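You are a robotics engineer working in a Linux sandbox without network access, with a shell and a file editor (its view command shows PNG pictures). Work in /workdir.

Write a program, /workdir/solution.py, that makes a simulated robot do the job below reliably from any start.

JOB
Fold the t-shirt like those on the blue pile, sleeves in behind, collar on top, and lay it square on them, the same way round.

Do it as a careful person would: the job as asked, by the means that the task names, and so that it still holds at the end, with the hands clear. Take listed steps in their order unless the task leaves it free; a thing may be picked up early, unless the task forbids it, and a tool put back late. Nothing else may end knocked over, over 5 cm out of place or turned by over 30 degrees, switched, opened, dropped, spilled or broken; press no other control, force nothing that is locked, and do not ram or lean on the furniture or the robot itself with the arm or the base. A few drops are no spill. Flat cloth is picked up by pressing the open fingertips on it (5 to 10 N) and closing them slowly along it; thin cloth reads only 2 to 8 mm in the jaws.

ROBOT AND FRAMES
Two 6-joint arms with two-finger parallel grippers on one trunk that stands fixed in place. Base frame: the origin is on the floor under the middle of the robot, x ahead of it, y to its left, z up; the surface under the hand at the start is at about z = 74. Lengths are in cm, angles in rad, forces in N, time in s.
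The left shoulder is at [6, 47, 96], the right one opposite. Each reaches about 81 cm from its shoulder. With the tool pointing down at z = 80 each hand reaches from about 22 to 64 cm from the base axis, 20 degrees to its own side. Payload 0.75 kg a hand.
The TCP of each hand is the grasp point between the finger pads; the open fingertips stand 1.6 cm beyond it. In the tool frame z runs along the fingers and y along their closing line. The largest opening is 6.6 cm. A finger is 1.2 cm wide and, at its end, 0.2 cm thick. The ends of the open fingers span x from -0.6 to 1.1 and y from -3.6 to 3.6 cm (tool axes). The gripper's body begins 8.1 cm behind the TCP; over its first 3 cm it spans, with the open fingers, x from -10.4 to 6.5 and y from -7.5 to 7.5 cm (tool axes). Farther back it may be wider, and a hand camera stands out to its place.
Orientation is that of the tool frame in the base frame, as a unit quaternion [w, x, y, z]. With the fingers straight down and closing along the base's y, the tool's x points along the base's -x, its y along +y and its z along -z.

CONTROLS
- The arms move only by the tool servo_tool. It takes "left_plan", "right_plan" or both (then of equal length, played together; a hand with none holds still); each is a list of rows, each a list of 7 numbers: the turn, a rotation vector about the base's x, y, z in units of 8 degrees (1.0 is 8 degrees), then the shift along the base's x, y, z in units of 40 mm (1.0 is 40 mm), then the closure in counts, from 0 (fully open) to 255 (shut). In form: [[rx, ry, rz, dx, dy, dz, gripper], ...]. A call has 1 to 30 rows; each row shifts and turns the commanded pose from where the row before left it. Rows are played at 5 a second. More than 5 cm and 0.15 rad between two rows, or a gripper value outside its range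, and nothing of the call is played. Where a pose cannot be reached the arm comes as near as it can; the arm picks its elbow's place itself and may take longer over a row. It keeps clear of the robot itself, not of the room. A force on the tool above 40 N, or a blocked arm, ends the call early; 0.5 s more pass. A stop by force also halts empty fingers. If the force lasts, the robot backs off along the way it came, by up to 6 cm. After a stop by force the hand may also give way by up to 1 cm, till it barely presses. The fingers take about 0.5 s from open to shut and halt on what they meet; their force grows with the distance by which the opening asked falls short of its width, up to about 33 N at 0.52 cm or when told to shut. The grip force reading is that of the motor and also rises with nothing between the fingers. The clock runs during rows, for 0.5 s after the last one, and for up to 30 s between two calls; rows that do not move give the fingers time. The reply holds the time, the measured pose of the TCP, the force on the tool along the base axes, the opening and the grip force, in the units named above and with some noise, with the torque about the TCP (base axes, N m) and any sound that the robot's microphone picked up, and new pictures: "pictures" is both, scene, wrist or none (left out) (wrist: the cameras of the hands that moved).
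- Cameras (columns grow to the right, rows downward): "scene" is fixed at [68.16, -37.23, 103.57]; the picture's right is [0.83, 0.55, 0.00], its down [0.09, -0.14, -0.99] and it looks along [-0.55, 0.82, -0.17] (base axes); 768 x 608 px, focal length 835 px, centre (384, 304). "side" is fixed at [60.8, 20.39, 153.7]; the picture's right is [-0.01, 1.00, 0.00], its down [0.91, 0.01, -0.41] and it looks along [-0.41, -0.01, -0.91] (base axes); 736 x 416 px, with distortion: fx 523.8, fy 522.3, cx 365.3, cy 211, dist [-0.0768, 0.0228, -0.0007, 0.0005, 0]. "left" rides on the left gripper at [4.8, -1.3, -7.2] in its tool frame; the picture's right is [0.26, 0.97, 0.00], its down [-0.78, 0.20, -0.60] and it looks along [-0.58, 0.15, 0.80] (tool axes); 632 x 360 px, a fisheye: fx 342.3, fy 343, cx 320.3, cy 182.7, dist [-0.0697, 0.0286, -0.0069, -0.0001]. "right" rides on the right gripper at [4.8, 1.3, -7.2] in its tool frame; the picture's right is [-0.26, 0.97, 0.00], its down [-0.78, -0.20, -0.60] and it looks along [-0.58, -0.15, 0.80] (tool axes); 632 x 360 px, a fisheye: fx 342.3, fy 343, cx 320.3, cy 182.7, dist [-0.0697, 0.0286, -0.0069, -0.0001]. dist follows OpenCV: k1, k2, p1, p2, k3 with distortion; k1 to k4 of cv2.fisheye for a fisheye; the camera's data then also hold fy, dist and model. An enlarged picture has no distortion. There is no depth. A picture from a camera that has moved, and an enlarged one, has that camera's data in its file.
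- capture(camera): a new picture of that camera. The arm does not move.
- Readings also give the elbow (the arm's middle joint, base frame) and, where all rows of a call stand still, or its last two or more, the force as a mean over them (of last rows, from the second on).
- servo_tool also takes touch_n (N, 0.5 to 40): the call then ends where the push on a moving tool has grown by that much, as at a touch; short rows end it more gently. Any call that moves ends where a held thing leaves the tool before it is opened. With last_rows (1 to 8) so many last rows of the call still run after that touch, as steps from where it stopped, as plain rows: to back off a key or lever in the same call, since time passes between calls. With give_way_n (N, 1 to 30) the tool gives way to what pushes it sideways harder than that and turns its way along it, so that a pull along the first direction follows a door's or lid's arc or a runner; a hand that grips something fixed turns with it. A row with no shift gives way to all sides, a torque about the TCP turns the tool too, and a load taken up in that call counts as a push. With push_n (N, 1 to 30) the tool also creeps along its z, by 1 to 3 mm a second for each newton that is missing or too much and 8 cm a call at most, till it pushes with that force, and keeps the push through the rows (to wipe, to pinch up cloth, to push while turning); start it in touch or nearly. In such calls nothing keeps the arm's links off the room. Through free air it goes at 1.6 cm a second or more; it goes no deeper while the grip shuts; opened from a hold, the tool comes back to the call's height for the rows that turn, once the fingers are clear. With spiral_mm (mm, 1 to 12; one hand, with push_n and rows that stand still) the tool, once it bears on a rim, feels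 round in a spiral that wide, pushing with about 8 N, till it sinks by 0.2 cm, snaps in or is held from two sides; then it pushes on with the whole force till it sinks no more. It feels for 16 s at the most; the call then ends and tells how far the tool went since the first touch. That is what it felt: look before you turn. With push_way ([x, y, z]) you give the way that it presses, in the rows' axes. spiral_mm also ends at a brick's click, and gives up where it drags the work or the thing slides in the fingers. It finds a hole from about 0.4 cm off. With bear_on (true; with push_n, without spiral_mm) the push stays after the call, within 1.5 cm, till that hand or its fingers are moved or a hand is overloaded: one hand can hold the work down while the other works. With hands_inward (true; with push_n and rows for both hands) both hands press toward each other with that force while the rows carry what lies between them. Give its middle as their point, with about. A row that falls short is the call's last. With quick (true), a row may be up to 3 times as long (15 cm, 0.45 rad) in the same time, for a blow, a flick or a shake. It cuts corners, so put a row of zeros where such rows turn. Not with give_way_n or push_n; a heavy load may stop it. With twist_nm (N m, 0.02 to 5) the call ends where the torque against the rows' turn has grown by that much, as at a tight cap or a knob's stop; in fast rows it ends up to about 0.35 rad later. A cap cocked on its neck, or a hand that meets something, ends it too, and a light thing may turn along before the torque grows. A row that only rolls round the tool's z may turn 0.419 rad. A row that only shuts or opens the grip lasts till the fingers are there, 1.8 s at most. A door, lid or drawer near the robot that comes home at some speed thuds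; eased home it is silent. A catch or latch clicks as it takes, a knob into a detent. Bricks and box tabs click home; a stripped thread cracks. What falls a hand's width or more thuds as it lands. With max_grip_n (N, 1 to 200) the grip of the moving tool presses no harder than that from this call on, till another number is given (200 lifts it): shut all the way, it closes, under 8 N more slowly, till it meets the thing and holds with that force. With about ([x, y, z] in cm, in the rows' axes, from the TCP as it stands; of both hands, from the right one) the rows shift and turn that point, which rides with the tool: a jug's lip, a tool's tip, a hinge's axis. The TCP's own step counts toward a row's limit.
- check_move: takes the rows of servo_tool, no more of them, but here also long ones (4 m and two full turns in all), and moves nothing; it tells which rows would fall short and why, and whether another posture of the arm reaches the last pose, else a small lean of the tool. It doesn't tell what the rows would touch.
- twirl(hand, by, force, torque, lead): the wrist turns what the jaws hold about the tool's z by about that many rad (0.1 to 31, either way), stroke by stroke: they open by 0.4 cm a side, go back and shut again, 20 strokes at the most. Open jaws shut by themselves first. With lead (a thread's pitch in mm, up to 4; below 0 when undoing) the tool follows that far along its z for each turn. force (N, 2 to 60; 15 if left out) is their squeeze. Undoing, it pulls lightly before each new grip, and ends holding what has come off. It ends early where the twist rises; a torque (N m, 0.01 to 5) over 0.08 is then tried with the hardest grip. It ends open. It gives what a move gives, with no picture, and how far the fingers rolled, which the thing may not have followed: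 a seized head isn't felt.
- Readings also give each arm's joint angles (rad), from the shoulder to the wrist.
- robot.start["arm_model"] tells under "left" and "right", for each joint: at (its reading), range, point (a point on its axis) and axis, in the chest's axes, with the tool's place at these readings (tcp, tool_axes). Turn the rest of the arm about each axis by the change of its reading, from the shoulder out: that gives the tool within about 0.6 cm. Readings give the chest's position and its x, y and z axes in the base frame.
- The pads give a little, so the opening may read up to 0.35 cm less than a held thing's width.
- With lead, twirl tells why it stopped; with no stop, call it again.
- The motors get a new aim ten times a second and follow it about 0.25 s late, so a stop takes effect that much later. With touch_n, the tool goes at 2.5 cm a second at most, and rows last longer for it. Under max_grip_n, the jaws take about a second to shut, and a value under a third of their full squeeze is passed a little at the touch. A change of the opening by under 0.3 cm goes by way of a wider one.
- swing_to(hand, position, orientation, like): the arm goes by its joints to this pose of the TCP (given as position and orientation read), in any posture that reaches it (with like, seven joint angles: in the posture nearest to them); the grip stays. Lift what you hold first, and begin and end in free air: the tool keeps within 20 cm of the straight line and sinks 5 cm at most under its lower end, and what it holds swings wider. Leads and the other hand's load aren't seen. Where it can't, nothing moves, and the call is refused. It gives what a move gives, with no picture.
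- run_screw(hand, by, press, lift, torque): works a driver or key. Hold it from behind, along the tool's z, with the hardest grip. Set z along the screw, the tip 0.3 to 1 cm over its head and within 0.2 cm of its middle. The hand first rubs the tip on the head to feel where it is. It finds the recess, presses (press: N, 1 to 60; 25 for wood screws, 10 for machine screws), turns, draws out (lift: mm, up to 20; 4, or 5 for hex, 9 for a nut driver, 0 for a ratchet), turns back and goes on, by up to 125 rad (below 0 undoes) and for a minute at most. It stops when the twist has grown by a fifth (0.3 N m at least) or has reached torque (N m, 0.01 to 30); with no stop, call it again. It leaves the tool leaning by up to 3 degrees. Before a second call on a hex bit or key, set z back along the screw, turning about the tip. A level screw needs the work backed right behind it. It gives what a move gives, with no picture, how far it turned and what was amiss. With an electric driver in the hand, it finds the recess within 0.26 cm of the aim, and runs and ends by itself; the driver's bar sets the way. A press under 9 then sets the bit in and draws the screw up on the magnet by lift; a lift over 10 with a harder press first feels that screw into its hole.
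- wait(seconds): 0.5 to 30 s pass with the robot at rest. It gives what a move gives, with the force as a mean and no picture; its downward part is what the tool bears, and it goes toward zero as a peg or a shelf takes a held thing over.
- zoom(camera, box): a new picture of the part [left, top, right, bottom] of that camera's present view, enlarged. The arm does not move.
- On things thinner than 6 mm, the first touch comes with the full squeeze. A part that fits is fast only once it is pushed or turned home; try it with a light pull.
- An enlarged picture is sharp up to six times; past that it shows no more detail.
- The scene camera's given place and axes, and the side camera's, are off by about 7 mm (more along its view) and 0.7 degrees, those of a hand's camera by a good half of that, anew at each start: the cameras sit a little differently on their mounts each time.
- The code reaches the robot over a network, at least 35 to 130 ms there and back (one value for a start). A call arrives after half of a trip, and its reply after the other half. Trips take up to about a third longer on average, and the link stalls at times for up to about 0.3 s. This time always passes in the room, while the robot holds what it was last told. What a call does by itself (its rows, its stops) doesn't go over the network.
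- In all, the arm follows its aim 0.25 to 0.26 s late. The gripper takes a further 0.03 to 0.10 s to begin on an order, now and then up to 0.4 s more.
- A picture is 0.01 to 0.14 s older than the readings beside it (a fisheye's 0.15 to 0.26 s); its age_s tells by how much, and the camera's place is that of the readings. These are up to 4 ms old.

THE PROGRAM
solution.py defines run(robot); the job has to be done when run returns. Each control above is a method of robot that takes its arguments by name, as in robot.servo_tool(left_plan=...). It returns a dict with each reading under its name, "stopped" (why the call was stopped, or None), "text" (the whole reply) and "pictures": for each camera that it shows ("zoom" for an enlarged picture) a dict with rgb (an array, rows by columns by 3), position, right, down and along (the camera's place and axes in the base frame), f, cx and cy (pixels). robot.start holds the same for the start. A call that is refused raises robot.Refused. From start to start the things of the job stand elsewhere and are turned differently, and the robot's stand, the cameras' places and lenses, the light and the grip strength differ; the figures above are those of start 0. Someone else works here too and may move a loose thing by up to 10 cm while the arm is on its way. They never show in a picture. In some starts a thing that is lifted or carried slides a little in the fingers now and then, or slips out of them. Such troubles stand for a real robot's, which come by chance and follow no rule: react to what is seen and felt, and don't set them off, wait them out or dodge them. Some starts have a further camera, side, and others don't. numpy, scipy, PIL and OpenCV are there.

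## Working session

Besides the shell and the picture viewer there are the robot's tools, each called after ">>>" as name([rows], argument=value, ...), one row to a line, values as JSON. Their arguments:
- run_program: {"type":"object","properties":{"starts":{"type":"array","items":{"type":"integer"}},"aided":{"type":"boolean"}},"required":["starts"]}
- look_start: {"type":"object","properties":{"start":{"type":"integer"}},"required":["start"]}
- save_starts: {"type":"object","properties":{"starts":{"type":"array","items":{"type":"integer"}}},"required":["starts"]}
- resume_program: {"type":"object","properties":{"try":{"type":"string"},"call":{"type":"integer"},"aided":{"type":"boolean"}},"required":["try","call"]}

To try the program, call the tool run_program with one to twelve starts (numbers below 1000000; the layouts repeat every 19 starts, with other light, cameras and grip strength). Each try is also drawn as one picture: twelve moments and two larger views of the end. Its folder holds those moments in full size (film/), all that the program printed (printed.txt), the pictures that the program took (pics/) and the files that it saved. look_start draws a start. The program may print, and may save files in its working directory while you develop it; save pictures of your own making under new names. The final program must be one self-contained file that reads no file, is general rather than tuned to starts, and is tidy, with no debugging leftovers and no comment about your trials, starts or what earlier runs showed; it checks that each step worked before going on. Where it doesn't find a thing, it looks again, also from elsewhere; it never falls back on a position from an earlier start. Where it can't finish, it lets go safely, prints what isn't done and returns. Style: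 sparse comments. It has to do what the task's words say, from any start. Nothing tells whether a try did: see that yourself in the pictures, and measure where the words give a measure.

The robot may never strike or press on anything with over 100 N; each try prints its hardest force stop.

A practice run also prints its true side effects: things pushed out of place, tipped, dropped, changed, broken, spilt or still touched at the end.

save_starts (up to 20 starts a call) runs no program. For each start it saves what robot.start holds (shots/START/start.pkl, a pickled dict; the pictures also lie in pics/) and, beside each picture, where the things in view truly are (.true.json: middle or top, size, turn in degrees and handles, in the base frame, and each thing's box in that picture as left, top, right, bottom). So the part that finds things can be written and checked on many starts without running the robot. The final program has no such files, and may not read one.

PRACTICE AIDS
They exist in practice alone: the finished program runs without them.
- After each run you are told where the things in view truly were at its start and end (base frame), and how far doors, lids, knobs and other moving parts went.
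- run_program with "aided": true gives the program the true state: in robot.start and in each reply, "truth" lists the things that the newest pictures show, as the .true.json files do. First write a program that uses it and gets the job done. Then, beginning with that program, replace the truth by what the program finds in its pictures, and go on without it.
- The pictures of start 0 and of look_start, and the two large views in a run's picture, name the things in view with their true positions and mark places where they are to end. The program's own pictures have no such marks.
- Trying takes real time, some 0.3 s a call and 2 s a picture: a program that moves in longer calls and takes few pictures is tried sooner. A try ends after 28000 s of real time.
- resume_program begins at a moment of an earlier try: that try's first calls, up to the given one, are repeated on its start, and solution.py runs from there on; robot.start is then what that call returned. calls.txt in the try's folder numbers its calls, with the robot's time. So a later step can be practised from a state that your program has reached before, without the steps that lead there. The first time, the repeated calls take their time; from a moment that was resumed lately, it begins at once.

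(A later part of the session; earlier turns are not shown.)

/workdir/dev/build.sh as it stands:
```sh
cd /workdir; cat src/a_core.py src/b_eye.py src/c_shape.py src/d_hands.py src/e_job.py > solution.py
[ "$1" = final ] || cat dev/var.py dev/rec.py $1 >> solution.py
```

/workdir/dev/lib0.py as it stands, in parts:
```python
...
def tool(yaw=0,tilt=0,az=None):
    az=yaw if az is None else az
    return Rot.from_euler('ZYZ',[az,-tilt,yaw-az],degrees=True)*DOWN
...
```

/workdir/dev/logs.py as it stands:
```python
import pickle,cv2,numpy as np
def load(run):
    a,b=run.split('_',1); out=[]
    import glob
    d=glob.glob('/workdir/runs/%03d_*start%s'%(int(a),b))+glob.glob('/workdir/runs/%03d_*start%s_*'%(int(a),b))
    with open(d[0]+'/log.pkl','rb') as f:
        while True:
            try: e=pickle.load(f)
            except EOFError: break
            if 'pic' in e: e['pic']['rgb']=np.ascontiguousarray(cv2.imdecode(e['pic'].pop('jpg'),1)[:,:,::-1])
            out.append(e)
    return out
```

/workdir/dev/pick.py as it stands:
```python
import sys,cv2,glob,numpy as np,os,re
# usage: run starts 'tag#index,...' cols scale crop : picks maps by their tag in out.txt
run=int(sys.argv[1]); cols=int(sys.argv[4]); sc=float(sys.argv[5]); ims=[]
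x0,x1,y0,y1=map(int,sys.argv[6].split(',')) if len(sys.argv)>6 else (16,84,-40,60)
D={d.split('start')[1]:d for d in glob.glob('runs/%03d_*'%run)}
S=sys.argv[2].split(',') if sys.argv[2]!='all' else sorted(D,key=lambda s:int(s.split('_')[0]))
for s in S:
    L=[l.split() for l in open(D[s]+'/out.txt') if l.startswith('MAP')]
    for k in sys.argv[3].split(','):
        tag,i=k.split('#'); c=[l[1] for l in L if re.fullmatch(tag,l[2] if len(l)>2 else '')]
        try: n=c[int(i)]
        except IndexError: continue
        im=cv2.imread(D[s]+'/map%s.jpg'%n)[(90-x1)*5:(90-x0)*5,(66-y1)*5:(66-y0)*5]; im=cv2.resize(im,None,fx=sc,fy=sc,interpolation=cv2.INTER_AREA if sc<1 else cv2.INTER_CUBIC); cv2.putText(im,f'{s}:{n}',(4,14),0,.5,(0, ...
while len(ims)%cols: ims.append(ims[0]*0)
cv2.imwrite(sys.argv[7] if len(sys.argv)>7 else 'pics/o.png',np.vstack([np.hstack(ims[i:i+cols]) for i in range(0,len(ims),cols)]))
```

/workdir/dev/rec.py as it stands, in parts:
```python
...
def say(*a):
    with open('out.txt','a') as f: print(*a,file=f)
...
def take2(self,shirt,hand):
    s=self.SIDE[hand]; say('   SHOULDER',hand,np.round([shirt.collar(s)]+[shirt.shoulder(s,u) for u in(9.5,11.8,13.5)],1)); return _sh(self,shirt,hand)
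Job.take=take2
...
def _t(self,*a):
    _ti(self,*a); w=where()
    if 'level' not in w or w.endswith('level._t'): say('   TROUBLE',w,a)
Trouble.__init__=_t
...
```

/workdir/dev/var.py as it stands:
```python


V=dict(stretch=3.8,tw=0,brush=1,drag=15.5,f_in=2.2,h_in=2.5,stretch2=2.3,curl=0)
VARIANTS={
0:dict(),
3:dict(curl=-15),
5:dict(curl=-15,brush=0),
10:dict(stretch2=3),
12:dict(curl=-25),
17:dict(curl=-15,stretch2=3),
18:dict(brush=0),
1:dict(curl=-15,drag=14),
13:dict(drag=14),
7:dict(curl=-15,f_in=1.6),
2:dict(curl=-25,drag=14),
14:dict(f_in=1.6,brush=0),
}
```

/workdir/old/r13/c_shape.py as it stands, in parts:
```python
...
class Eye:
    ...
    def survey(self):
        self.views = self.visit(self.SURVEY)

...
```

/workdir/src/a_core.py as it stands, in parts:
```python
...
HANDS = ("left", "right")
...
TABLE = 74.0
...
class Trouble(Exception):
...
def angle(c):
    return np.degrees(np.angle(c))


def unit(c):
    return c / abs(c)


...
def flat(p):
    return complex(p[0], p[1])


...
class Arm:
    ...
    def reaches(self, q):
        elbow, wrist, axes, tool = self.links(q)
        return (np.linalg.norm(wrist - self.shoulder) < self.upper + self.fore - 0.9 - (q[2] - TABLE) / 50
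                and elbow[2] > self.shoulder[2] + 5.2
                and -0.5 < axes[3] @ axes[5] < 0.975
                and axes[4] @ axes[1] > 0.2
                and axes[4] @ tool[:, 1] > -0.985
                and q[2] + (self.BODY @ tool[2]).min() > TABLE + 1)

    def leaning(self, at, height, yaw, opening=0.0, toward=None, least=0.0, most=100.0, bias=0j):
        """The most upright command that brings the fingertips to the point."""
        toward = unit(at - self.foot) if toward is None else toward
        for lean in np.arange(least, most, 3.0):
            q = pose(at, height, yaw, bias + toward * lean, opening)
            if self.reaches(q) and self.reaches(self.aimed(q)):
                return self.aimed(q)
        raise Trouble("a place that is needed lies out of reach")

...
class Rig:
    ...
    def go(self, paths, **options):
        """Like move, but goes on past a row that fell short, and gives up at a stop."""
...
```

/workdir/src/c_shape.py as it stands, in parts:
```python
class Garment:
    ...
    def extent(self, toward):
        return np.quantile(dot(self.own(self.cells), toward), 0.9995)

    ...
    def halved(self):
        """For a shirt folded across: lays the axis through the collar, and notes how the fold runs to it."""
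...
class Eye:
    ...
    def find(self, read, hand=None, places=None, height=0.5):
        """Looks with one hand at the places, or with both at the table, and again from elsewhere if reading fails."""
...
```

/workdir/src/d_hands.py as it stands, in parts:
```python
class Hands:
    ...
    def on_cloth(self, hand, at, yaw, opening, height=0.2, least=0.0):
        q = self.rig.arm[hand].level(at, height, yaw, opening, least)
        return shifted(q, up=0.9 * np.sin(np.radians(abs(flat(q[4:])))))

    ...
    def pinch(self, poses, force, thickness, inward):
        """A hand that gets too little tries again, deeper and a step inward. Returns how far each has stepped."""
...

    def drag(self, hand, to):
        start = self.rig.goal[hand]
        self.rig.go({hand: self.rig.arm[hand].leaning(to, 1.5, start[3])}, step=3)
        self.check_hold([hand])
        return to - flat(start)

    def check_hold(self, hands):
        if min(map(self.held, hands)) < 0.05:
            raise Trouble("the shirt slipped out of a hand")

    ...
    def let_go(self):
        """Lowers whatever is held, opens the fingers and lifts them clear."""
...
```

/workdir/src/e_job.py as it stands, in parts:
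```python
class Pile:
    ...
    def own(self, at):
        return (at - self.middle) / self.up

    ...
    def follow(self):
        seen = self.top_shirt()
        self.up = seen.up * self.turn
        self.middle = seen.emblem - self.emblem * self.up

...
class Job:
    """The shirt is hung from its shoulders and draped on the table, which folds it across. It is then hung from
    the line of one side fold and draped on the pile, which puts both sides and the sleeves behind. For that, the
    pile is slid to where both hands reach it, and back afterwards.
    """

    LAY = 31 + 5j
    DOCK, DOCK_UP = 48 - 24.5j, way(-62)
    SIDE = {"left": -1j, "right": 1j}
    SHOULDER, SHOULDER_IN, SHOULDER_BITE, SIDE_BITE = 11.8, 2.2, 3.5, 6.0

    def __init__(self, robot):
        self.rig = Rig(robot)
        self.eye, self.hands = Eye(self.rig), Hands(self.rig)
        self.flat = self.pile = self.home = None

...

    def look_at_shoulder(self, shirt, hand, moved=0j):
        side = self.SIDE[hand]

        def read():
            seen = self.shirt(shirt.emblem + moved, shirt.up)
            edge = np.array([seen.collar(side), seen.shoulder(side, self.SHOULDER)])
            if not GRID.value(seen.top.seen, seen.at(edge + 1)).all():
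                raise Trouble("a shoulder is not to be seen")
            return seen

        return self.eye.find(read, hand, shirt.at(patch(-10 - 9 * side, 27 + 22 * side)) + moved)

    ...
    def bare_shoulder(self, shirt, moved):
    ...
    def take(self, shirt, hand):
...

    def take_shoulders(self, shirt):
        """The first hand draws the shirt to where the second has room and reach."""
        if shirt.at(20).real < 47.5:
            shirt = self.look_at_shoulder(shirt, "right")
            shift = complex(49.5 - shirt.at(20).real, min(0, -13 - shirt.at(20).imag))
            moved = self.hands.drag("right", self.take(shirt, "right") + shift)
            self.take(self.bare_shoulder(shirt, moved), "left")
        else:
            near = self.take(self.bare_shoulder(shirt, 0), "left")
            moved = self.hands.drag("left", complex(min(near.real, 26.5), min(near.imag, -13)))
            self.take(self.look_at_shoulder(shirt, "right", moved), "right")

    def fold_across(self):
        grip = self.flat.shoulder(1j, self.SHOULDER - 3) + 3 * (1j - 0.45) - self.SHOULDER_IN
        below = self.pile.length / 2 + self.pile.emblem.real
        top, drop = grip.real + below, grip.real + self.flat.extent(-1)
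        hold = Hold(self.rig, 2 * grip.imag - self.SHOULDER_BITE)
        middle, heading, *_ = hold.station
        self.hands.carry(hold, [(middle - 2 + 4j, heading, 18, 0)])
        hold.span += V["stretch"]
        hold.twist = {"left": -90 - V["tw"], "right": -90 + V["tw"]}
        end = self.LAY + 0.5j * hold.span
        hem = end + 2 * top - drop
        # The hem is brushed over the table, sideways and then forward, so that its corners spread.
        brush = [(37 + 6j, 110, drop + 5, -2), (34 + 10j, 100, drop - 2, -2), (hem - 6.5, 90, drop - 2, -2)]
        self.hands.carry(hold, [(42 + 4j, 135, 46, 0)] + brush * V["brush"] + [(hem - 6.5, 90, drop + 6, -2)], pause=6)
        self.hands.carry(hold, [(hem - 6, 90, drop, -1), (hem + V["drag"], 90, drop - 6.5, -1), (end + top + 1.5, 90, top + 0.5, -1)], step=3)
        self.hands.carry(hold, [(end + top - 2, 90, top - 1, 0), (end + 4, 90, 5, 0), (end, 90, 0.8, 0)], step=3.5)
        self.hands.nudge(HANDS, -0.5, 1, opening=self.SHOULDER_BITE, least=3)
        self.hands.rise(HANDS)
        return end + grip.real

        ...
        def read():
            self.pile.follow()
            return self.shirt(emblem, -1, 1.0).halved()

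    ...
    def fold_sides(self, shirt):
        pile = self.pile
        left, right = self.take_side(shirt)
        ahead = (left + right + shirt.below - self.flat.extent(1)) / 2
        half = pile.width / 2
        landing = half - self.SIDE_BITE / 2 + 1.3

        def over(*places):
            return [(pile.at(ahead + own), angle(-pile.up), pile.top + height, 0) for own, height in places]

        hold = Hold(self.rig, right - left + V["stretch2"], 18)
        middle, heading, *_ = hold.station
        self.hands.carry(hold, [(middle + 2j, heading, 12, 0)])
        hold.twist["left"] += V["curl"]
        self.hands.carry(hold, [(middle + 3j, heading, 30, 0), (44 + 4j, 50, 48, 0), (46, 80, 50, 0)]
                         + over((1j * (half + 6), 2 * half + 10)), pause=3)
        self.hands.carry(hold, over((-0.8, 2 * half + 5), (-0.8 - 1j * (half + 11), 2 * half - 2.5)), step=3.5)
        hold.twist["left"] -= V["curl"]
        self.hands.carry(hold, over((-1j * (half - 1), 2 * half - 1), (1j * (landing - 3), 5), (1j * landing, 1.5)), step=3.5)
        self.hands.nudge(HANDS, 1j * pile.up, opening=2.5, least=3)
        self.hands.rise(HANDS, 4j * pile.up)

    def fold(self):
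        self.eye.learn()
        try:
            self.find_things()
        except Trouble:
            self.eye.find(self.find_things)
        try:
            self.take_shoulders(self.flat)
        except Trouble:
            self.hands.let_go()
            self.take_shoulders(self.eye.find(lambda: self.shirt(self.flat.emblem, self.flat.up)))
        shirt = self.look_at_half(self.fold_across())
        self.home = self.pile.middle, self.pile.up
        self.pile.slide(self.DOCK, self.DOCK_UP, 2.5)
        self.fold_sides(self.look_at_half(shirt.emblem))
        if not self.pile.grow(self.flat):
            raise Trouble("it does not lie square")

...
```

View /tmp/a.png

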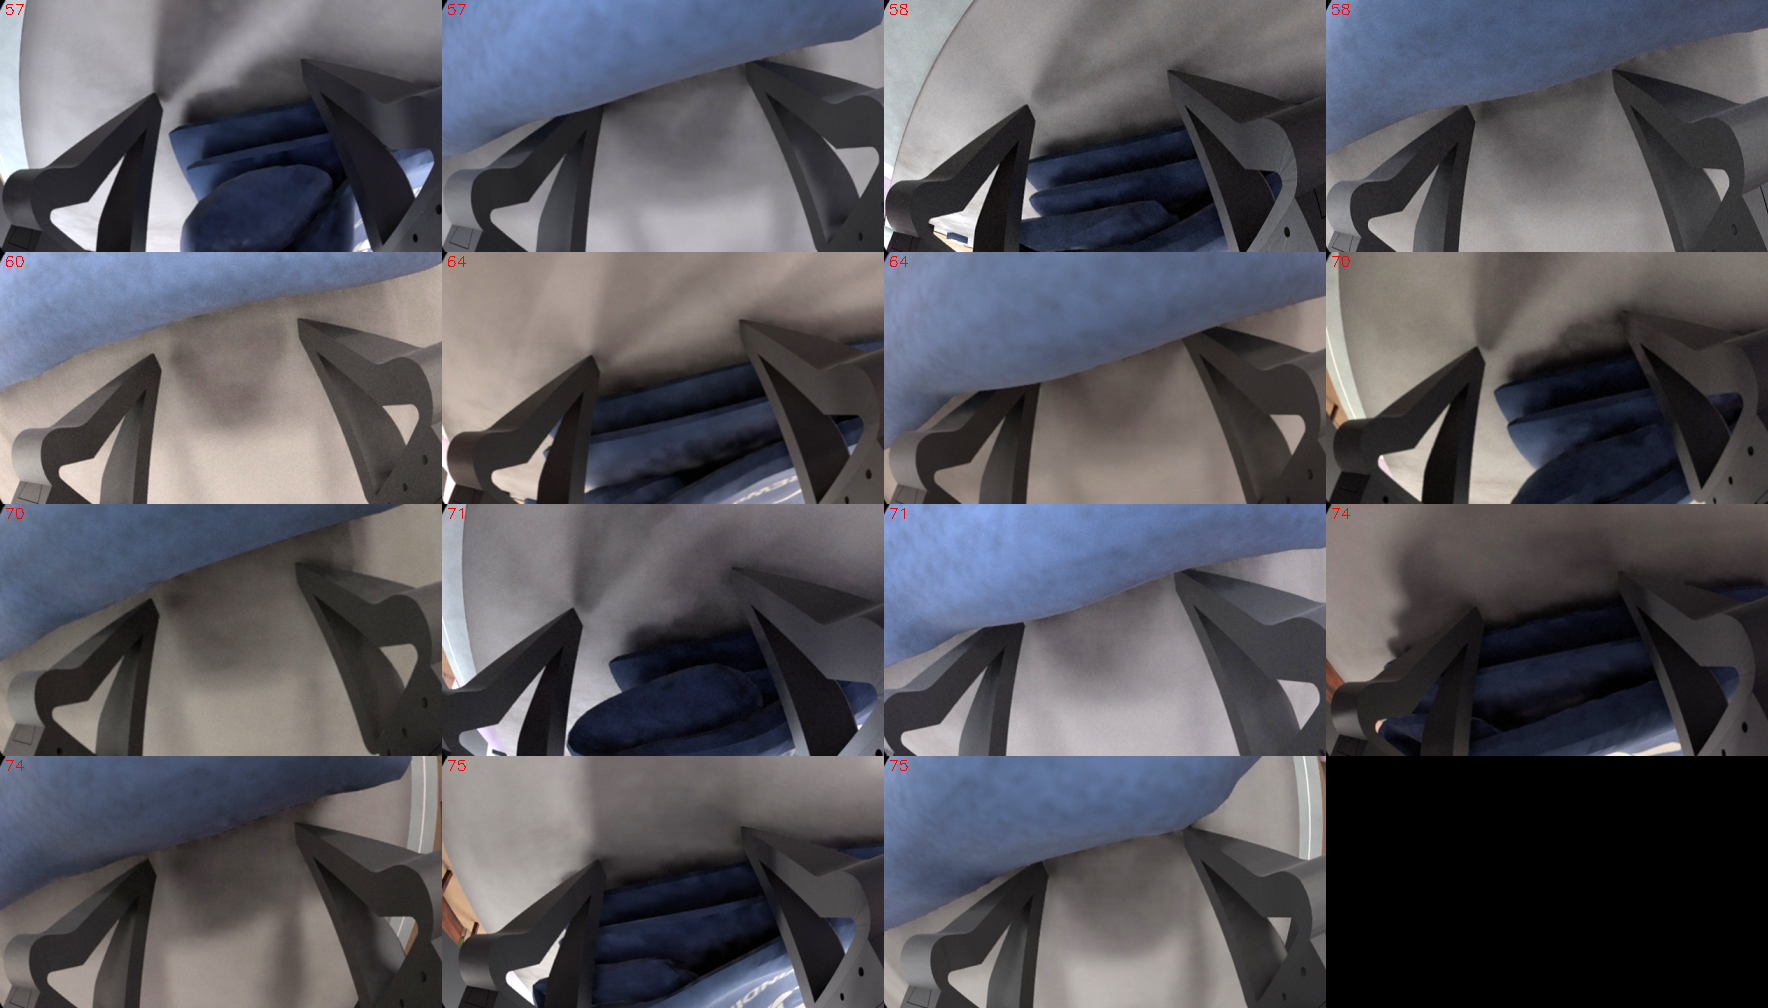

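```bash
cd /workdir && python - <<'EOF'
def sub(p,old,new):
    s=open(p).read(); assert s.count(old)==1,(p,old); open(p,'w').write(s.replace(old,new))
sub('src/a_core.py','and q[2] + (self.BODY @ tool[2]).min() > TABLE + 1)','and max(q[2], TABLE) + (self.BODY @ tool[2]).min() > TABLE + 1.2)')
sub('src/a_core.py','''        toward = unit(at - self.foot) if toward is None else toward
''','''        toward = unit(at - self.foot) if toward is None else toward
        yaw = np.clip(yaw, *(angle(at - self.foot) + np.array([-161, 161])))
''')
sub('src/d_hands.py','''    def drag(self, hand, to):
        start = self.rig.goal[hand]
        self.rig.go({hand: self.rig.arm[hand].leaning(to, 1.5, start[3])}, step=3)
        self.check_hold([hand])
        return to - flat(start)
''','''    def drag(self, hand, shift):
        """Draws the cloth along the table, yielding to the arm's side as far as it must. Returns the shift made."""
        arm, start = self.rig.arm[hand], self.rig.goal[hand]
        for made in shift + 1j * np.sign(arm.foot.imag) * np.arange(0, 15, 0.5):
            try:
                q = arm.leaning(flat(start) + made, 1.5, start[3], most=43)
            except Trouble:
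                continue
            self.rig.go({hand: q}, step=3)
            self.check_hold([hand])
            return made
        return 0j
''')
sub('src/e_job.py','''    def take_shoulders(self, shirt):
        """The first hand draws the shirt to where the second has room and reach."""
        if shirt.at(20).real < 47.5:
            shirt = self.look_at_shoulder(shirt, "right")
            shift = complex(49.5 - shirt.at(20).real, min(0, -13 - shirt.at(20).imag))
            moved = self.hands.drag("right", self.take(shirt, "right") + shift)
            self.take(self.bare_shoulder(shirt, moved), "left")
        else:
            near = self.take(self.bare_shoulder(shirt, 0), "left")
            moved = self.hands.drag("left", complex(min(near.real, 26.5), min(near.imag, -13)))
            self.take(self.look_at_shoulder(shirt, "right", moved), "right")
''','''    def take_shoulders(self, shirt):
        """The first hand draws the shirt to where the second has room and reach."""
        if shirt.at(20).real < self.NECK.real - 2:
            shirt = self.look_at_shoulder(shirt, "right")
            self.take(shirt, "right")
            shift = self.NECK - shirt.at(20)
            moved = self.hands.drag("right", complex(shift.real, min(shift.imag, shift.real / 2)))
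            self.take(self.bare_shoulder(shirt, moved), "left")
        else:
            near = self.take(self.bare_shoulder(shirt, 0), "left")
            moved = self.hands.drag("left", complex(min(26.5 - near.real, 0), min(self.NECK.imag - near.imag, 0)))
            self.take(self.look_at_shoulder(shirt, "right", moved), "right")

    def draw_in(self):
        """Finds the shirt anew and drags it by its chest to where both shoulders are within reach."""
        shirt = self.eye.find(lambda: self.shirt(self.flat.emblem, self.flat.up))
        shift = self.NECK - shirt.at(20)
        if abs(shift) < 4:
            return shirt
        at = shirt.at(8) + 9 * unit(shift)
        hand = min(HANDS, key=lambda h: abs(at - self.rig.arm[h].foot))
        q = self.hands.on_cloth(hand, at, angle(at - self.rig.arm[hand].foot), self.SHOULDER_BITE)
        self.hands.pinch({hand: q}, 7, 0.18, {hand: 0j})
        moved = self.hands.drag(hand, 0.8 * shift)
        self.hands.let_go()
        return self.eye.find(lambda: self.shirt(shirt.emblem + moved, shirt.up))
''')
sub('src/e_job.py','''            self.take_shoulders(self.eye.find(lambda: self.shirt(self.flat.emblem, self.flat.up)))''','''            self.take_shoulders(self.draw_in())''')
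sub('src/e_job.py','    LAY = 31 + 5j\n','    NECK, LAY = 49.5 - 13j, 31 + 5j\n')
sub('src/e_job.py','below = self.pile.length / 2 + self.pile.emblem.real\n','below = self.pile.length / 2 + self.pile.emblem.real + 0.4\n')
sub('src/e_job.py','(hem + V["drag"], 90, drop - 6.5, -1)','(hem + V["drag"], 92, drop - 6.5, -1)')
sub('src/e_job.py','ahead = (left + right + shirt.below - self.flat.extent(1)) / 2\n','ahead = (left + right + shirt.below - self.flat.extent(1)) / 2 + 0.4\n')
sub('dev/rec.py',"if 'level' not in w or w.endswith('level._t'): say","if 'drag.leaning' not in w and ('level' not in w or w.endswith('level._t')): say")
sub('dev/rec.py',"    s=self.SIDE[hand]; say(","    if hand=='left' and V.pop('fail',0): raise Trouble('forced')\n    s=self.SIDE[hand]; say(")
open('dev/var.py','w').write('''

V=dict(stretch=3.8,tw=0,brush=0,drag=15.5,f_in=1.9,h_in=2.5,stretch2=2.5,curl=-15)
VARIANTS={
0:dict(),
5:dict(),
10:dict(),
6:dict(),
12:dict(fail=1),
2:dict(curl=-25),
4:dict(curl=-25),
8:dict(),
9:dict(curl=-25),
11:dict(),
15:dict(curl=-25),
16:dict(),
}
''')
EOF
sh dev/build.sh dev/dry.py; python dev/fake.py 14_62 14_69 14_67 14_70 && grep "TROUBLE\|drag\|layout" /tmp/f/out.txt | cut -c1-150
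```

```text
14_62 164.39999999999998 6.97636604309082
14_69 213.00000000000009 7.70368504524231
14_67 166.8 6.755151987075806
14_70 162.40000000000003 6.638108968734741
layout 5 {} wall 6564.273823022842
34 take_shoulders.drag t=29/4 r p=[ 68.2 -15.6   1.7] yaw=47 ln=30 err=[ 0. -0. -0.] F=[0 0 0] op=0.33
layout 12 {'fail': 1} wall 6571.335906267166
34 take_shoulders.drag t=29/4 r p=[ 68.8 -13.4   2.2] yaw=58 ln=34 err=[0. 0. 0.] F=[0 0 0] op=0.33
   TROUBLE take_shoulders._t ('forced',)
85 take_shoulders.drag t=78/5 r p=[ 68.8 -12.8   2.2] yaw=58 ln=37 err=[0. 0. 0.] F=[0 0 0] op=0.33
layout 10 {} wall 6578.944862604141
34 take_shoulders.drag t=29/4 r p=[ 67.8 -13.2   2.1] yaw=34 ln=33 err=[ 0. -0. -0.] F=[0 0 0] op=0.33
layout 13 None wall 6585.829643249512
34 take_shoulders.drag t=29/4 r p=[67.7 -9.2  1.7] yaw=54 ln=39 err=[ 0.  0. -0.] F=[0 0 0] op=0.33
```

```bash
cd /workdir && python - <<'EOF'
def sub(p,old,new):
    s=open(p).read(); assert s.count(old)==1,(p,old); open(p,'w').write(s.replace(old,new))
sub('src/e_job.py','''    def look_at_shoulder(self, shirt, hand, moved=0j):''','''    def survey(self, emblem, up, high=0.5):
        def read():
            self.pile.follow()
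            return self.shirt(emblem, up, high)

        return self.eye.find(read)

    def look_at_shoulder(self, shirt, hand, moved=0j):''')
sub('src/e_job.py','self.eye.find(lambda: self.shirt(self.flat.emblem, self.flat.up))','self.survey(self.flat.emblem, self.flat.up)')
sub('src/e_job.py','self.eye.find(lambda: self.shirt(shirt.emblem + moved, shirt.up))','self.survey(shirt.emblem + moved, shirt.up)')
sub('src/e_job.py','''        def read():
            self.pile.follow()
            return self.shirt(emblem, -1, 1.0).halved()

        shirt = self.eye.find(read)
''','''        shirt = self.survey(emblem, -1, 1.0).halved()
''')
EOF
sh dev/build.sh dev/dry.py; python dev/fake.py 14_69 && sh dev/build.sh && python -c "import solution" && mkdir -p old/r15 && cp src/* dev/var.py old/r15/
```

```text
14_69 213.00000000000009 7.6004111766815186
```

>>> run_program(starts=[76,81,86,82,88,78,80,84,85,87,91,92], aided=true)

```text
start 76: the program ran to its end; ended at 207 s after 182 calls; force stops 0; side effects: none; picture: runs/015_start76/film.png
truly, at the start (base frame, cm): blue work t-shirt middle [47.1, 19.2, 74.7], its own corners (two of the hem, then the upper outer ends) [[48.1, 29.9, 76.7], [31.4, 47.8, 74.2], [40.4, 10.3, 77.1], [58.8, -0.5, 76.2]], the middle of its top edge [42.9, -10.5, 74.2], 67% lying open; folded blue t-shirt middle [46.0, -41.9, 76.9], turned -103.0 degrees
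truly, at the end (base frame, cm): blue work t-shirt middle [42.9, -40.6, 79.1], its own corners (two of the hem, then the upper outer ends) [[57.9, -35.2, 78.6], [54.4, -47.7, 78.9], [47.4, -37.4, 78.2], [48.4, -41.9, 78.5]], the middle of its top edge [61.3, -41.6, 78.1], 30% lying open
truly, parts that move: mailer left inner wall turns from 90 (shut) to 0 (open) degrees: -0 at the start, -0 to -0 on the way, -0 at the end; mailer left wall top turns from 90 (shut) to 0 (open) degrees: -0 at the start, -0 to -0 on the way, -0 at the end; mailer left outer wall turns from 90 (shut) to 0 (open) degrees: -0 at the start, -0 to -0 on the way, -0 at the end; mailer left front ear turns from 90 (shut) to 0 (open) degrees: -0 at the start, -0 to -0 on the way, -0 at the end; mailer left lid wing turns from 90 (shut) to 0 (open) degrees: 0 at the start, 0 to 0 on the way, 0 at the end

start 81: the program ran to its end; ended at 210 s after 189 calls; force stops 0; side effects: none; picture: runs/015_start81/film.png
truly, at the start (base frame, cm): blue work t-shirt middle [47.8, 11.4, 74.7], its own corners (two of the hem, then the upper outer ends) [[49.0, 22.1, 76.7], [32.5, 40.2, 74.2], [41.1, 2.6, 77.1], [59.4, -8.4, 76.2]], the middle of its top edge [43.3, -18.3, 74.2], 67% lying open
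truly, at the end (base frame, cm): blue work t-shirt middle [42.1, -42.0, 79.3], its own corners (two of the hem, then the upper outer ends) [[57.0, -41.4, 78.1], [50.8, -48.2, 78.9], [47.0, -38.1, 78.5], [48.2, -43.1, 78.9]], the middle of its top edge [60.0, -45.4, 78.4], 30% lying open; folded blue t-shirt middle [43.7, -42.1, 76.9], turned -102.0 degrees
truly, parts that move: mailer left inner wall turns from 90 (shut) to 0 (open) degrees: -0 at the start, -0 to -0 on the way, -0 at the end; mailer left wall top turns from 90 (shut) to 0 (open) degrees: -0 at the start, -0 to -0 on the way, -0 at the end; mailer left outer wall turns from 90 (shut) to 0 (open) degrees: -0 at the start, -0 to -0 on the way, -0 at the end; mailer left front ear turns from 90 (shut) to 0 (open) degrees: -0 at the start, -0 to -0 on the way, -0 at the end

start 86: the program ran to its end; ended at 312 s after 259 calls; force stops 0; side effects: none; picture: runs/015_start86/film.png
truly, at the start (base frame, cm): blue work t-shirt middle [44.3, 10.7, 74.7], its own corners (two of the hem, then the upper outer ends) [[43.9, 21.4, 76.7], [25.1, 37.2, 74.2], [38.8, 1.1, 77.1], [58.4, -7.3, 76.2]], the middle of its top edge [43.9, -19.3, 74.2], 67% lying open; folded blue t-shirt middle [40.2, -42.9, 76.9], turned -90.0 degrees
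truly, at the end (base frame, cm): blue work t-shirt middle [38.7, -44.4, 79.0], its own corners (two of the hem, then the upper outer ends) [[47.3, -35.7, 79.5], [50.8, -50.4, 78.0], [40.9, -41.0, 78.0], [45.8, -47.6, 78.5]], the middle of its top edge [56.5, -45.1, 78.1], 30% lying open; folded blue t-shirt middle [41.5, -43.7, 76.9], turned -89.0 degrees
truly, parts that move: mailer left inner wall turns from 90 (shut) to 0 (open) degrees: -0 at the start, -0 to -0 on the way, -0 at the end; mailer left wall top turns from 90 (shut) to 0 (open) degrees: -0 at the start, -0 to -0 on the way, -0 at the end; mailer left outer wall turns from 90 (shut) to 0 (open) degrees: -0 at the start, -0 to -0 on the way, -0 at the end; mailer left front ear turns from 90 (shut) to 0 (open) degrees: -0 at the start, -0 to -0 on the way, -0 at the end

start 82: the program ran to its end; ended at 232 s after 199 calls; force stops 0; side effects: none; picture: runs/015_start82/film.png
truly, at the start (base frame, cm): blue work t-shirt middle [50.5, 10.0, 74.7], its own corners (two of the hem, then the upper outer ends) [[50.5, 20.7, 76.7], [32.3, 37.0, 74.2], [44.7, 0.5, 77.1], [64.0, -8.6, 76.2]], the middle of its top edge [49.1, -20.0, 74.2], 67% lying open
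truly, at the end (base frame, cm): blue work t-shirt middle [50.5, -44.9, 79.0], its own corners (two of the hem, then the upper outer ends) [[62.1, -41.9, 78.3], [62.1, -50.8, 78.0], [53.1, -42.6, 78.0], [57.7, -48.7, 78.7]], the middle of its top edge [69.3, -45.5, 78.1], 31% lying open; folded blue t-shirt middle [54.0, -44.3, 76.9], turned -93.0 degrees
truly, parts that move: mailer left inner wall turns from 90 (shut) to 0 (open) degrees: -0 at the start, -0 to -0 on the way, -0 at the end; mailer left wall top turns from 90 (shut) to 0 (open) degrees: -0 at the start, -0 to -0 on the way, -0 at the end; mailer left outer wall turns from 90 (shut) to 0 (open) degrees: -0 at the start, -0 to -0 on the way, -0 at the end; mailer left front ear turns from 90 (shut) to 0 (open) degrees: -0 at the start, -0 to -0 on the way, -0 at the end; mailer left back ear turns from 90 (shut) to 0 (open) degrees: 0 at the start, 0 to 0 on the way, 0 at the end

start 88: the program ran to its end; ended at 294 s after 259 calls; force stops 0; side effects: none; picture: runs/015_start88/film.png
truly, at the start (base frame, cm): blue work t-shirt middle [47.5, 13.4, 74.7], its own corners (two of the hem, then the upper outer ends) [[49.2, 24.0, 76.7], [33.7, 43.1, 74.2], [40.2, 5.0, 77.1], [57.9, -7.0, 76.2]], the middle of its top edge [41.3, -16.0, 74.2], 68% lying open
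truly, at the end (base frame, cm): blue work t-shirt middle [44.2, -47.2, 79.0], its own corners (two of the hem, then the upper outer ends) [[54.5, -39.1, 79.4], [55.5, -51.6, 78.1], [45.7, -43.5, 78.0], [54.2, -46.8, 78.6]], the middle of its top edge [62.6, -48.4, 78.1], 32% lying open; folded blue t-shirt middle [46.6, -46.8, 76.9], turned -89.0 degrees
truly, parts that move: mailer left inner wall turns from 90 (shut) to 0 (open) degrees: -0 at the start, -0 to -0 on the way, -0 at the end; mailer left wall top turns from 90 (shut) to 0 (open) degrees: -0 at the start, -0 to -0 on the way, -0 at the end; mailer left outer wall turns from 90 (shut) to 0 (open) degrees: -0 at the start, -0 to -0 on the way, -0 at the end; mailer left front ear turns from 90 (shut) to 0 (open) degrees: -0 at the start, -0 to -0 on the way, -0 at the end; mailer back wall turns from 90 (shut) to 0 (open) degrees: -0 at the start, -0 to -0 on the way, -0 at the end

start 78: the program ran to its end; ended at 221 s after 183 calls; force stops 0; side effects: none; picture: runs/015_start78/film.png
truly, at the start (base frame, cm): blue work t-shirt middle [47.2, 14.1, 74.7], its own corners (two of the hem, then the upper outer ends) [[46.3, 24.8, 76.7], [26.6, 39.4, 74.2], [42.3, 4.2, 77.1], [62.4, -3.1, 76.2]], the middle of its top edge [48.6, -15.9, 74.2], 67% lying open
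truly, at the end (base frame, cm): blue work t-shirt middle [48.6, -40.8, 79.3], its own corners (two of the hem, then the upper outer ends) [[62.0, -29.6, 78.1], [53.0, -40.8, 80.2], [48.3, -35.9, 78.0], [54.8, -39.1, 80.2]], the middle of its top edge [67.2, -37.2, 78.1], 29% lying open
truly, parts that move: mailer left inner wall turns from 90 (shut) to 0 (open) degrees: -0 at the start, -0 to -0 on the way, -0 at the end

start 80: the program ran to its end; ended at 233 s after 192 calls; force stops 0; side effects: none; picture: runs/015_start80/film.png
truly, at the start (base frame, cm): blue work t-shirt middle [41.7, 17.2, 74.7], its own corners (two of the hem, then the upper outer ends) [[41.6, 27.9, 76.7], [23.0, 43.9, 74.2], [36.1, 7.6, 77.1], [55.6, -1.2, 76.2]], the middle of its top edge [40.9, -12.9, 74.2], 67% lying open
truly, at the end (base frame, cm): blue work t-shirt middle [43.2, -42.6, 79.5], its own corners (two of the hem, then the upper outer ends) [[52.1, -41.1, 78.3], [53.3, -49.4, 78.5], [48.2, -37.7, 78.0], [48.1, -40.6, 80.0]], the middle of its top edge [63.0, -40.2, 78.1], 30% lying open
truly, parts that move: mailer left inner wall turns from 90 (shut) to 0 (open) degrees: -0 at the start, -0 to -0 on the way, -0 at the end; mailer left wall top turns from 90 (shut) to 0 (open) degrees: -0 at the start, -0 to -0 on the way, -0 at the end; mailer left outer wall turns from 90 (shut) to 0 (open) degrees: -0 at the start, -0 to -0 on the way, -0 at the end; mailer left back ear turns from 90 (shut) to 0 (open) degrees: 0 at the start, 0 to 0 on the way, 0 at the end; mailer left front ear turns from 90 (shut) to 0 (open) degrees: -0 at the start, -0 to -0 on the way, -0 at the end

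start 84: the program ran to its end; ended at 213 s after 186 calls; force stops 0; side effects: none; picture: runs/015_start84/film.png
truly, at the start (base frame, cm): blue work t-shirt middle [49.6, 12.6, 74.7], its own corners (two of the hem, then the upper outer ends) [[48.9, 23.3, 76.7], [29.5, 38.3, 74.2], [44.5, 2.8, 77.1], [64.4, -4.9, 76.2]], the middle of its top edge [50.3, -17.4, 74.2], 67% lying open
truly, at the end (base frame, cm): blue work t-shirt middle [40.4, -41.4, 79.1], its own corners (two of the hem, then the upper outer ends) [[52.8, -35.4, 79.6], [52.4, -51.8, 78.1], [43.8, -38.2, 78.1], [46.1, -42.0, 78.8]], the middle of its top edge [58.0, -45.2, 78.1], 30% lying open; folded blue t-shirt middle [44.0, -42.3, 76.9], turned -101.0 degrees
truly, parts that move: mailer left inner wall turns from 90 (shut) to 0 (open) degrees: -0 at the start, -0 to -0 on the way, -0 at the end; mailer left outer wall turns from 90 (shut) to 0 (open) degrees: -0 at the start, -0 to -0 on the way, -0 at the end; mailer left front ear turns from 90 (shut) to 0 (open) degrees: -0 at the start, -0 to -0 on the way, -0 at the end

start 85: the program ran to its end; ended at 221 s after 197 calls; force stops 0; side effects: none; picture: runs/015_start85/film.png
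truly, at the start (base frame, cm): blue work t-shirt middle [47.0, 15.9, 74.7], its own corners (two of the hem, then the upper outer ends) [[48.0, 26.6, 76.7], [31.4, 44.6, 74.2], [40.3, 7.1, 77.1], [58.6, -3.9, 76.2]], the middle of its top edge [42.7, -13.8, 74.2], 68% lying open; folded blue t-shirt middle [45.3, -43.4, 76.9], turned -70.0 degrees
truly, at the end (base frame, cm): blue work t-shirt middle [43.3, -44.9, 79.2], its own corners (two of the hem, then the upper outer ends) [[54.7, -39.0, 78.1], [55.0, -45.0, 78.3], [45.9, -40.2, 78.7], [49.9, -45.4, 79.5]], the middle of its top edge [59.9, -36.7, 78.1], 29% lying open; folded blue t-shirt middle [45.5, -44.1, 76.9], turned -68.0 degrees
truly, parts that move: mailer left inner wall turns from 90 (shut) to 0 (open) degrees: -0 at the start, -0 to -0 on the way, -0 at the end; mailer left wall top turns from 90 (shut) to 0 (open) degrees: -0 at the start, -0 to -0 on the way, -0 at the end; mailer left outer wall turns from 90 (shut) to 0 (open) degrees: -0 at the start, -0 to -0 on the way, -0 at the end; mailer left front ear turns from 90 (shut) to 0 (open) degrees: -0 at the start, -0 to -0 on the way, -0 at the end

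start 87: the program ran to its end; ended at 228 s after 198 calls; force stops 0; side effects: none; picture: runs/015_start87/film.png
truly, at the start (base frame, cm): blue work t-shirt middle [44.8, 13.6, 74.7], its own corners (two of the hem, then the upper outer ends) [[45.3, 24.3, 76.7], [27.7, 41.4, 74.2], [38.6, 4.4, 77.1], [57.6, -5.5, 76.2]], the middle of its top edge [42.2, -16.3, 74.2], 68% lying open; folded blue t-shirt middle [46.3, -41.8, 76.9], turned -89.0 degrees; folded blue t-shirt middle [46.9, -42.5, 74.9], turned -92.0 degrees
truly, at the end (base frame, cm): blue work t-shirt middle [44.9, -42.5, 79.0], its own corners (two of the hem, then the upper outer ends) [[59.3, -31.4, 78.1], [53.9, -41.2, 78.9], [46.6, -38.6, 78.0], [49.9, -43.5, 79.2]], the middle of its top edge [63.3, -41.1, 78.1], 31% lying open; folded blue t-shirt middle [46.4, -41.4, 76.9], turned -86.0 degrees
truly, parts that move: mailer left inner wall turns from 90 (shut) to 0 (open) degrees: -0 at the start, -0 to -0 on the way, -0 at the end; mailer left front ear turns from 90 (shut) to 0 (open) degrees: -0 at the start, -0 to -0 on the way, -0 at the end

start 91: the program ran to its end; ended at 214 s after 184 calls; force stops 0; side effects: none; picture: runs/015_start91/film.png
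truly, at the start (base frame, cm): blue work t-shirt middle [47.8, 13.0, 74.7], its own corners (two of the hem, then the upper outer ends) [[46.4, 23.6, 76.7], [25.9, 37.2, 74.2], [43.4, 2.8, 77.1], [63.8, -3.5, 76.2]], the middle of its top edge [50.6, -16.9, 74.2], 67% lying open
truly, at the end (base frame, cm): blue work t-shirt middle [40.6, -47.4, 78.9], its own corners (two of the hem, then the upper outer ends) [[53.4, -39.2, 78.1], [52.7, -49.9, 78.1], [43.4, -43.1, 78.0], [47.2, -47.1, 78.6]], the middle of its top edge [58.9, -44.5, 78.1], 31% lying open; folded blue t-shirt middle [43.2, -47.7, 76.9], turned -81.0 degrees
truly, parts that move: mailer left inner wall turns from 90 (shut) to 0 (open) degrees: -0 at the start, -0 to -0 on the way, -0 at the end; mailer left wall top turns from 90 (shut) to 0 (open) degrees: -0 at the start, -0 to -0 on the way, -0 at the end; mailer left outer wall turns from 90 (shut) to 0 (open) degrees: -0 at the start, -0 to -0 on the way, -0 at the end; mailer left front ear turns from 90 (shut) to 0 (open) degrees: -0 at the start, -0 to -0 on the way, -0 at the end; mailer front wall turns from 90 (shut) to 0 (open) degrees: 0 at the start, 0 to 0 on the way, 0 at the end

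start 92: the program ran to its end; ended at 220 s after 190 calls; force stops 0; side effects: none; picture: runs/015_start92/film.png
truly, at the start (base frame, cm): blue work t-shirt middle [46.4, 13.5, 74.7], its own corners (two of the hem, then the upper outer ends) [[45.2, 24.2, 76.7], [25.1, 38.3, 74.2], [41.7, 3.5, 77.1], [62.0, -3.3, 76.2]], the middle of its top edge [48.5, -16.4, 74.2], 68% lying open
truly, at the end (base frame, cm): blue work t-shirt middle [48.3, -42.4, 79.2], its own corners (two of the hem, then the upper outer ends) [[60.0, -33.0, 78.1], [58.8, -43.9, 78.3], [49.8, -40.5, 78.0], [50.3, -40.6, 79.0]], the middle of its top edge [66.5, -40.2, 78.1], 31% lying open
truly, parts that move: mailer left inner wall turns from 90 (shut) to 0 (open) degrees: -0 at the start, -0 to -0 on the way, -0 at the end; mailer left wall top turns from 90 (shut) to 0 (open) degrees: -0 at the start, -0 to -0 on the way, -0 at the end; mailer left outer wall turns from 90 (shut) to 0 (open) degrees: -0 at the start, -0 to -0 on the way, -0 at the end; mailer left front ear turns from 90 (shut) to 0 (open) degrees: -0 at the start, -0 to -0 on the way, -0 at the end; mailer left lid wing turns from 90 (shut) to 0 (open) degrees: 0 at the start, 0 to 0 on the way, 0 at the end
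```

```bash
cd /workdir && cat > dev/ev.sh <<'EOF'
cd /workdir; R=$(printf %03d $1); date
python dev/final.py $1 | grep end | sed 's/ own.* P0/ P0/'
for d in runs/${R}_*; do echo "${d#*start} $(head -1 $d/out.txt | sed 's/layout [0-9-]* //;s/ wall.*//') $(grep HALF $d/out.txt | tail -1 | sed 's/ *HALF//;s/print.*hems//') $(grep 'take_side.pinch.shut' $d/out.txt | sed 's/.* \([lr]\) p=.*op=/\1/' | tr '\n' ' ')"; grep 'TROUBLE\|STOP' $d/out.txt | cut -c1-150; done | tr -s ' '
python dev/packet.py $1; python dev/pick.py $1 all 'look_at_half.*#0' 6 1.0 18,68,-8,54 /tmp/half.png
EOF
sh dev/ev.sh 15
```

```text
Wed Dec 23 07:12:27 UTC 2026
  76  end (14.7,14.8) (-18.5,12.5) (-17.7,-14.4) (14.9,-13.9) neck (15.8,0.9) z0.2 top 6.0 P0 1.6/5 P1 1.7/5
  78  end (14.6,14.6) (-16.6,12.3) (-17.3,-14.1) (17.4,-11.9) neck (17.0,-0.9) z0.2 top 4.6 P0 1.2/2 P1 0.7/3
  80  end (15.5,13.8) (-18.3,12.9) (-16.8,-14.3) (15.6,-14.1) neck (16.8,0.6) z0.2 top 6.3 P0 1.6/2 P1 0.5/3
  81  end (15.0,16.0) (-14.4,15.0) (-16.4,-13.4) (15.0,-14.5) neck (16.6,0.2) z0.5 top 6.1 P0 1.0/2 P1 1.2/3
  82  end (14.6,14.3) (-17.8,13.7) (-19.9,-15.3) (13.4,-14.6) neck (15.3,-0.4) z0.2 top 3.8 P0 15.3/-18 P1 1.4/3
  84  end (14.1,14.9) (-18.5,14.0) (-19.4,-14.5) (12.7,-14.4) neck (14.3,-0.2) z0.2 top 4.6 P0 1.2/2 P1 0.7/3
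  85  end (15.2,16.1) (-16.6,14.0) (-17.5,-12.3) (14.2,-13.1) neck (16.1,1.5) z0.2 top 5.2 P0 0.3/0 P1 0.7/2
  86  end (14.2,14.3) (-17.4,13.7) (-18.6,-13.9) (13.6,-15.2) neck (15.0,-1.7) z0.2 top 3.6 P0 1.3/0 P1 1.5/1
  87  end (15.4,13.3) (-17.2,12.7) (-17.5,-16.3) (16.4,-14.5) neck (16.9,-0.9) z0.2 top 4.4 P0 1.3/2 P1 0.4/3
  88  end (15.3,14.8) (-16.8,14.1) (-19.4,-14.6) (14.4,-15.0) neck (16.0,-1.9) z0.2 top 4.3 P0 0.6/1 P1 0.6/2
  91  end (14.3,16.3) (-18.2,14.7) (-19.2,-14.0) (14.9,-13.6) neck (16.0,0.7) z0.2 top 3.7 P0 1.1/1 P1 1.7/3
  92  end (13.4,14.6) (-18.4,15.1) (-18.5,-15.5) (13.9,-14.1) neck (15.1,0.4) z0.2 top 4.4 P0 1.8/2 P1 1.1/3
76 {} below 14.0 skew -2.1 [16.3+22.2j 15.9-21.7j] l0.62 r0.7 
78 {'curl': -25} below 13.0 skew -4.3 [17.1+20.7j 16.3-23.4j] l0.45 r0.45 
80 {'curl': -25} below 12.9 skew -3.3 [11.1+24.j 17.2-19.9j] l0.36 r0.61 l0.61 
81 {} below 13.4 skew -4.1 [17.6+20.9j 16. -22.2j] l0.63 r0.57 
82 {} below 13.9 skew 5.1 [ 9.1+14.7j 16.3-19.1j] l0.31 r0.67 l0.62 
 STOP None ["left hand out of reach, approached as far as the arm can: row 3 (row 3: the arm would meet the robot's body; short by 0.3 cm and 0.017 
84 {} below 12.2 skew 2.2 [11.9+15.1j 12.5-16.3j] l0.7 r0.46 
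85 {'curl': -25} below 14.5 skew -2.3 [12.7+23.9j 15.3-21.8j] l0.46 r0.46 
86 {} below 13.8 skew 3.6 [10.6+10.5j 17.2-17.9j] l0.41 r0.74 l0.71 
 TROUBLE take_shoulders.take.on_cloth.level._t ('a place that is needed lies out of reach',)
87 {} below 13.6 skew -2.4 [17.5+20.2j 14.2-23.6j] l0.41 r0.67 l0.41 l0.62 
88 {'fail': 1} below 14.3 skew 0.7 [11.8+19.2j 13.8-19.j ] l0.7 r0.75 
 TROUBLE take_shoulders._t ('forced',)
91 {'curl': -25} below 14.2 skew -1.1 [14.1+23.j 15.4-20.9j] l0.73 r0.66 
92 {} below 14.6 skew 3.3 [14.1+22.9j 15.3-20.4j] l0.69 r0.67 
```

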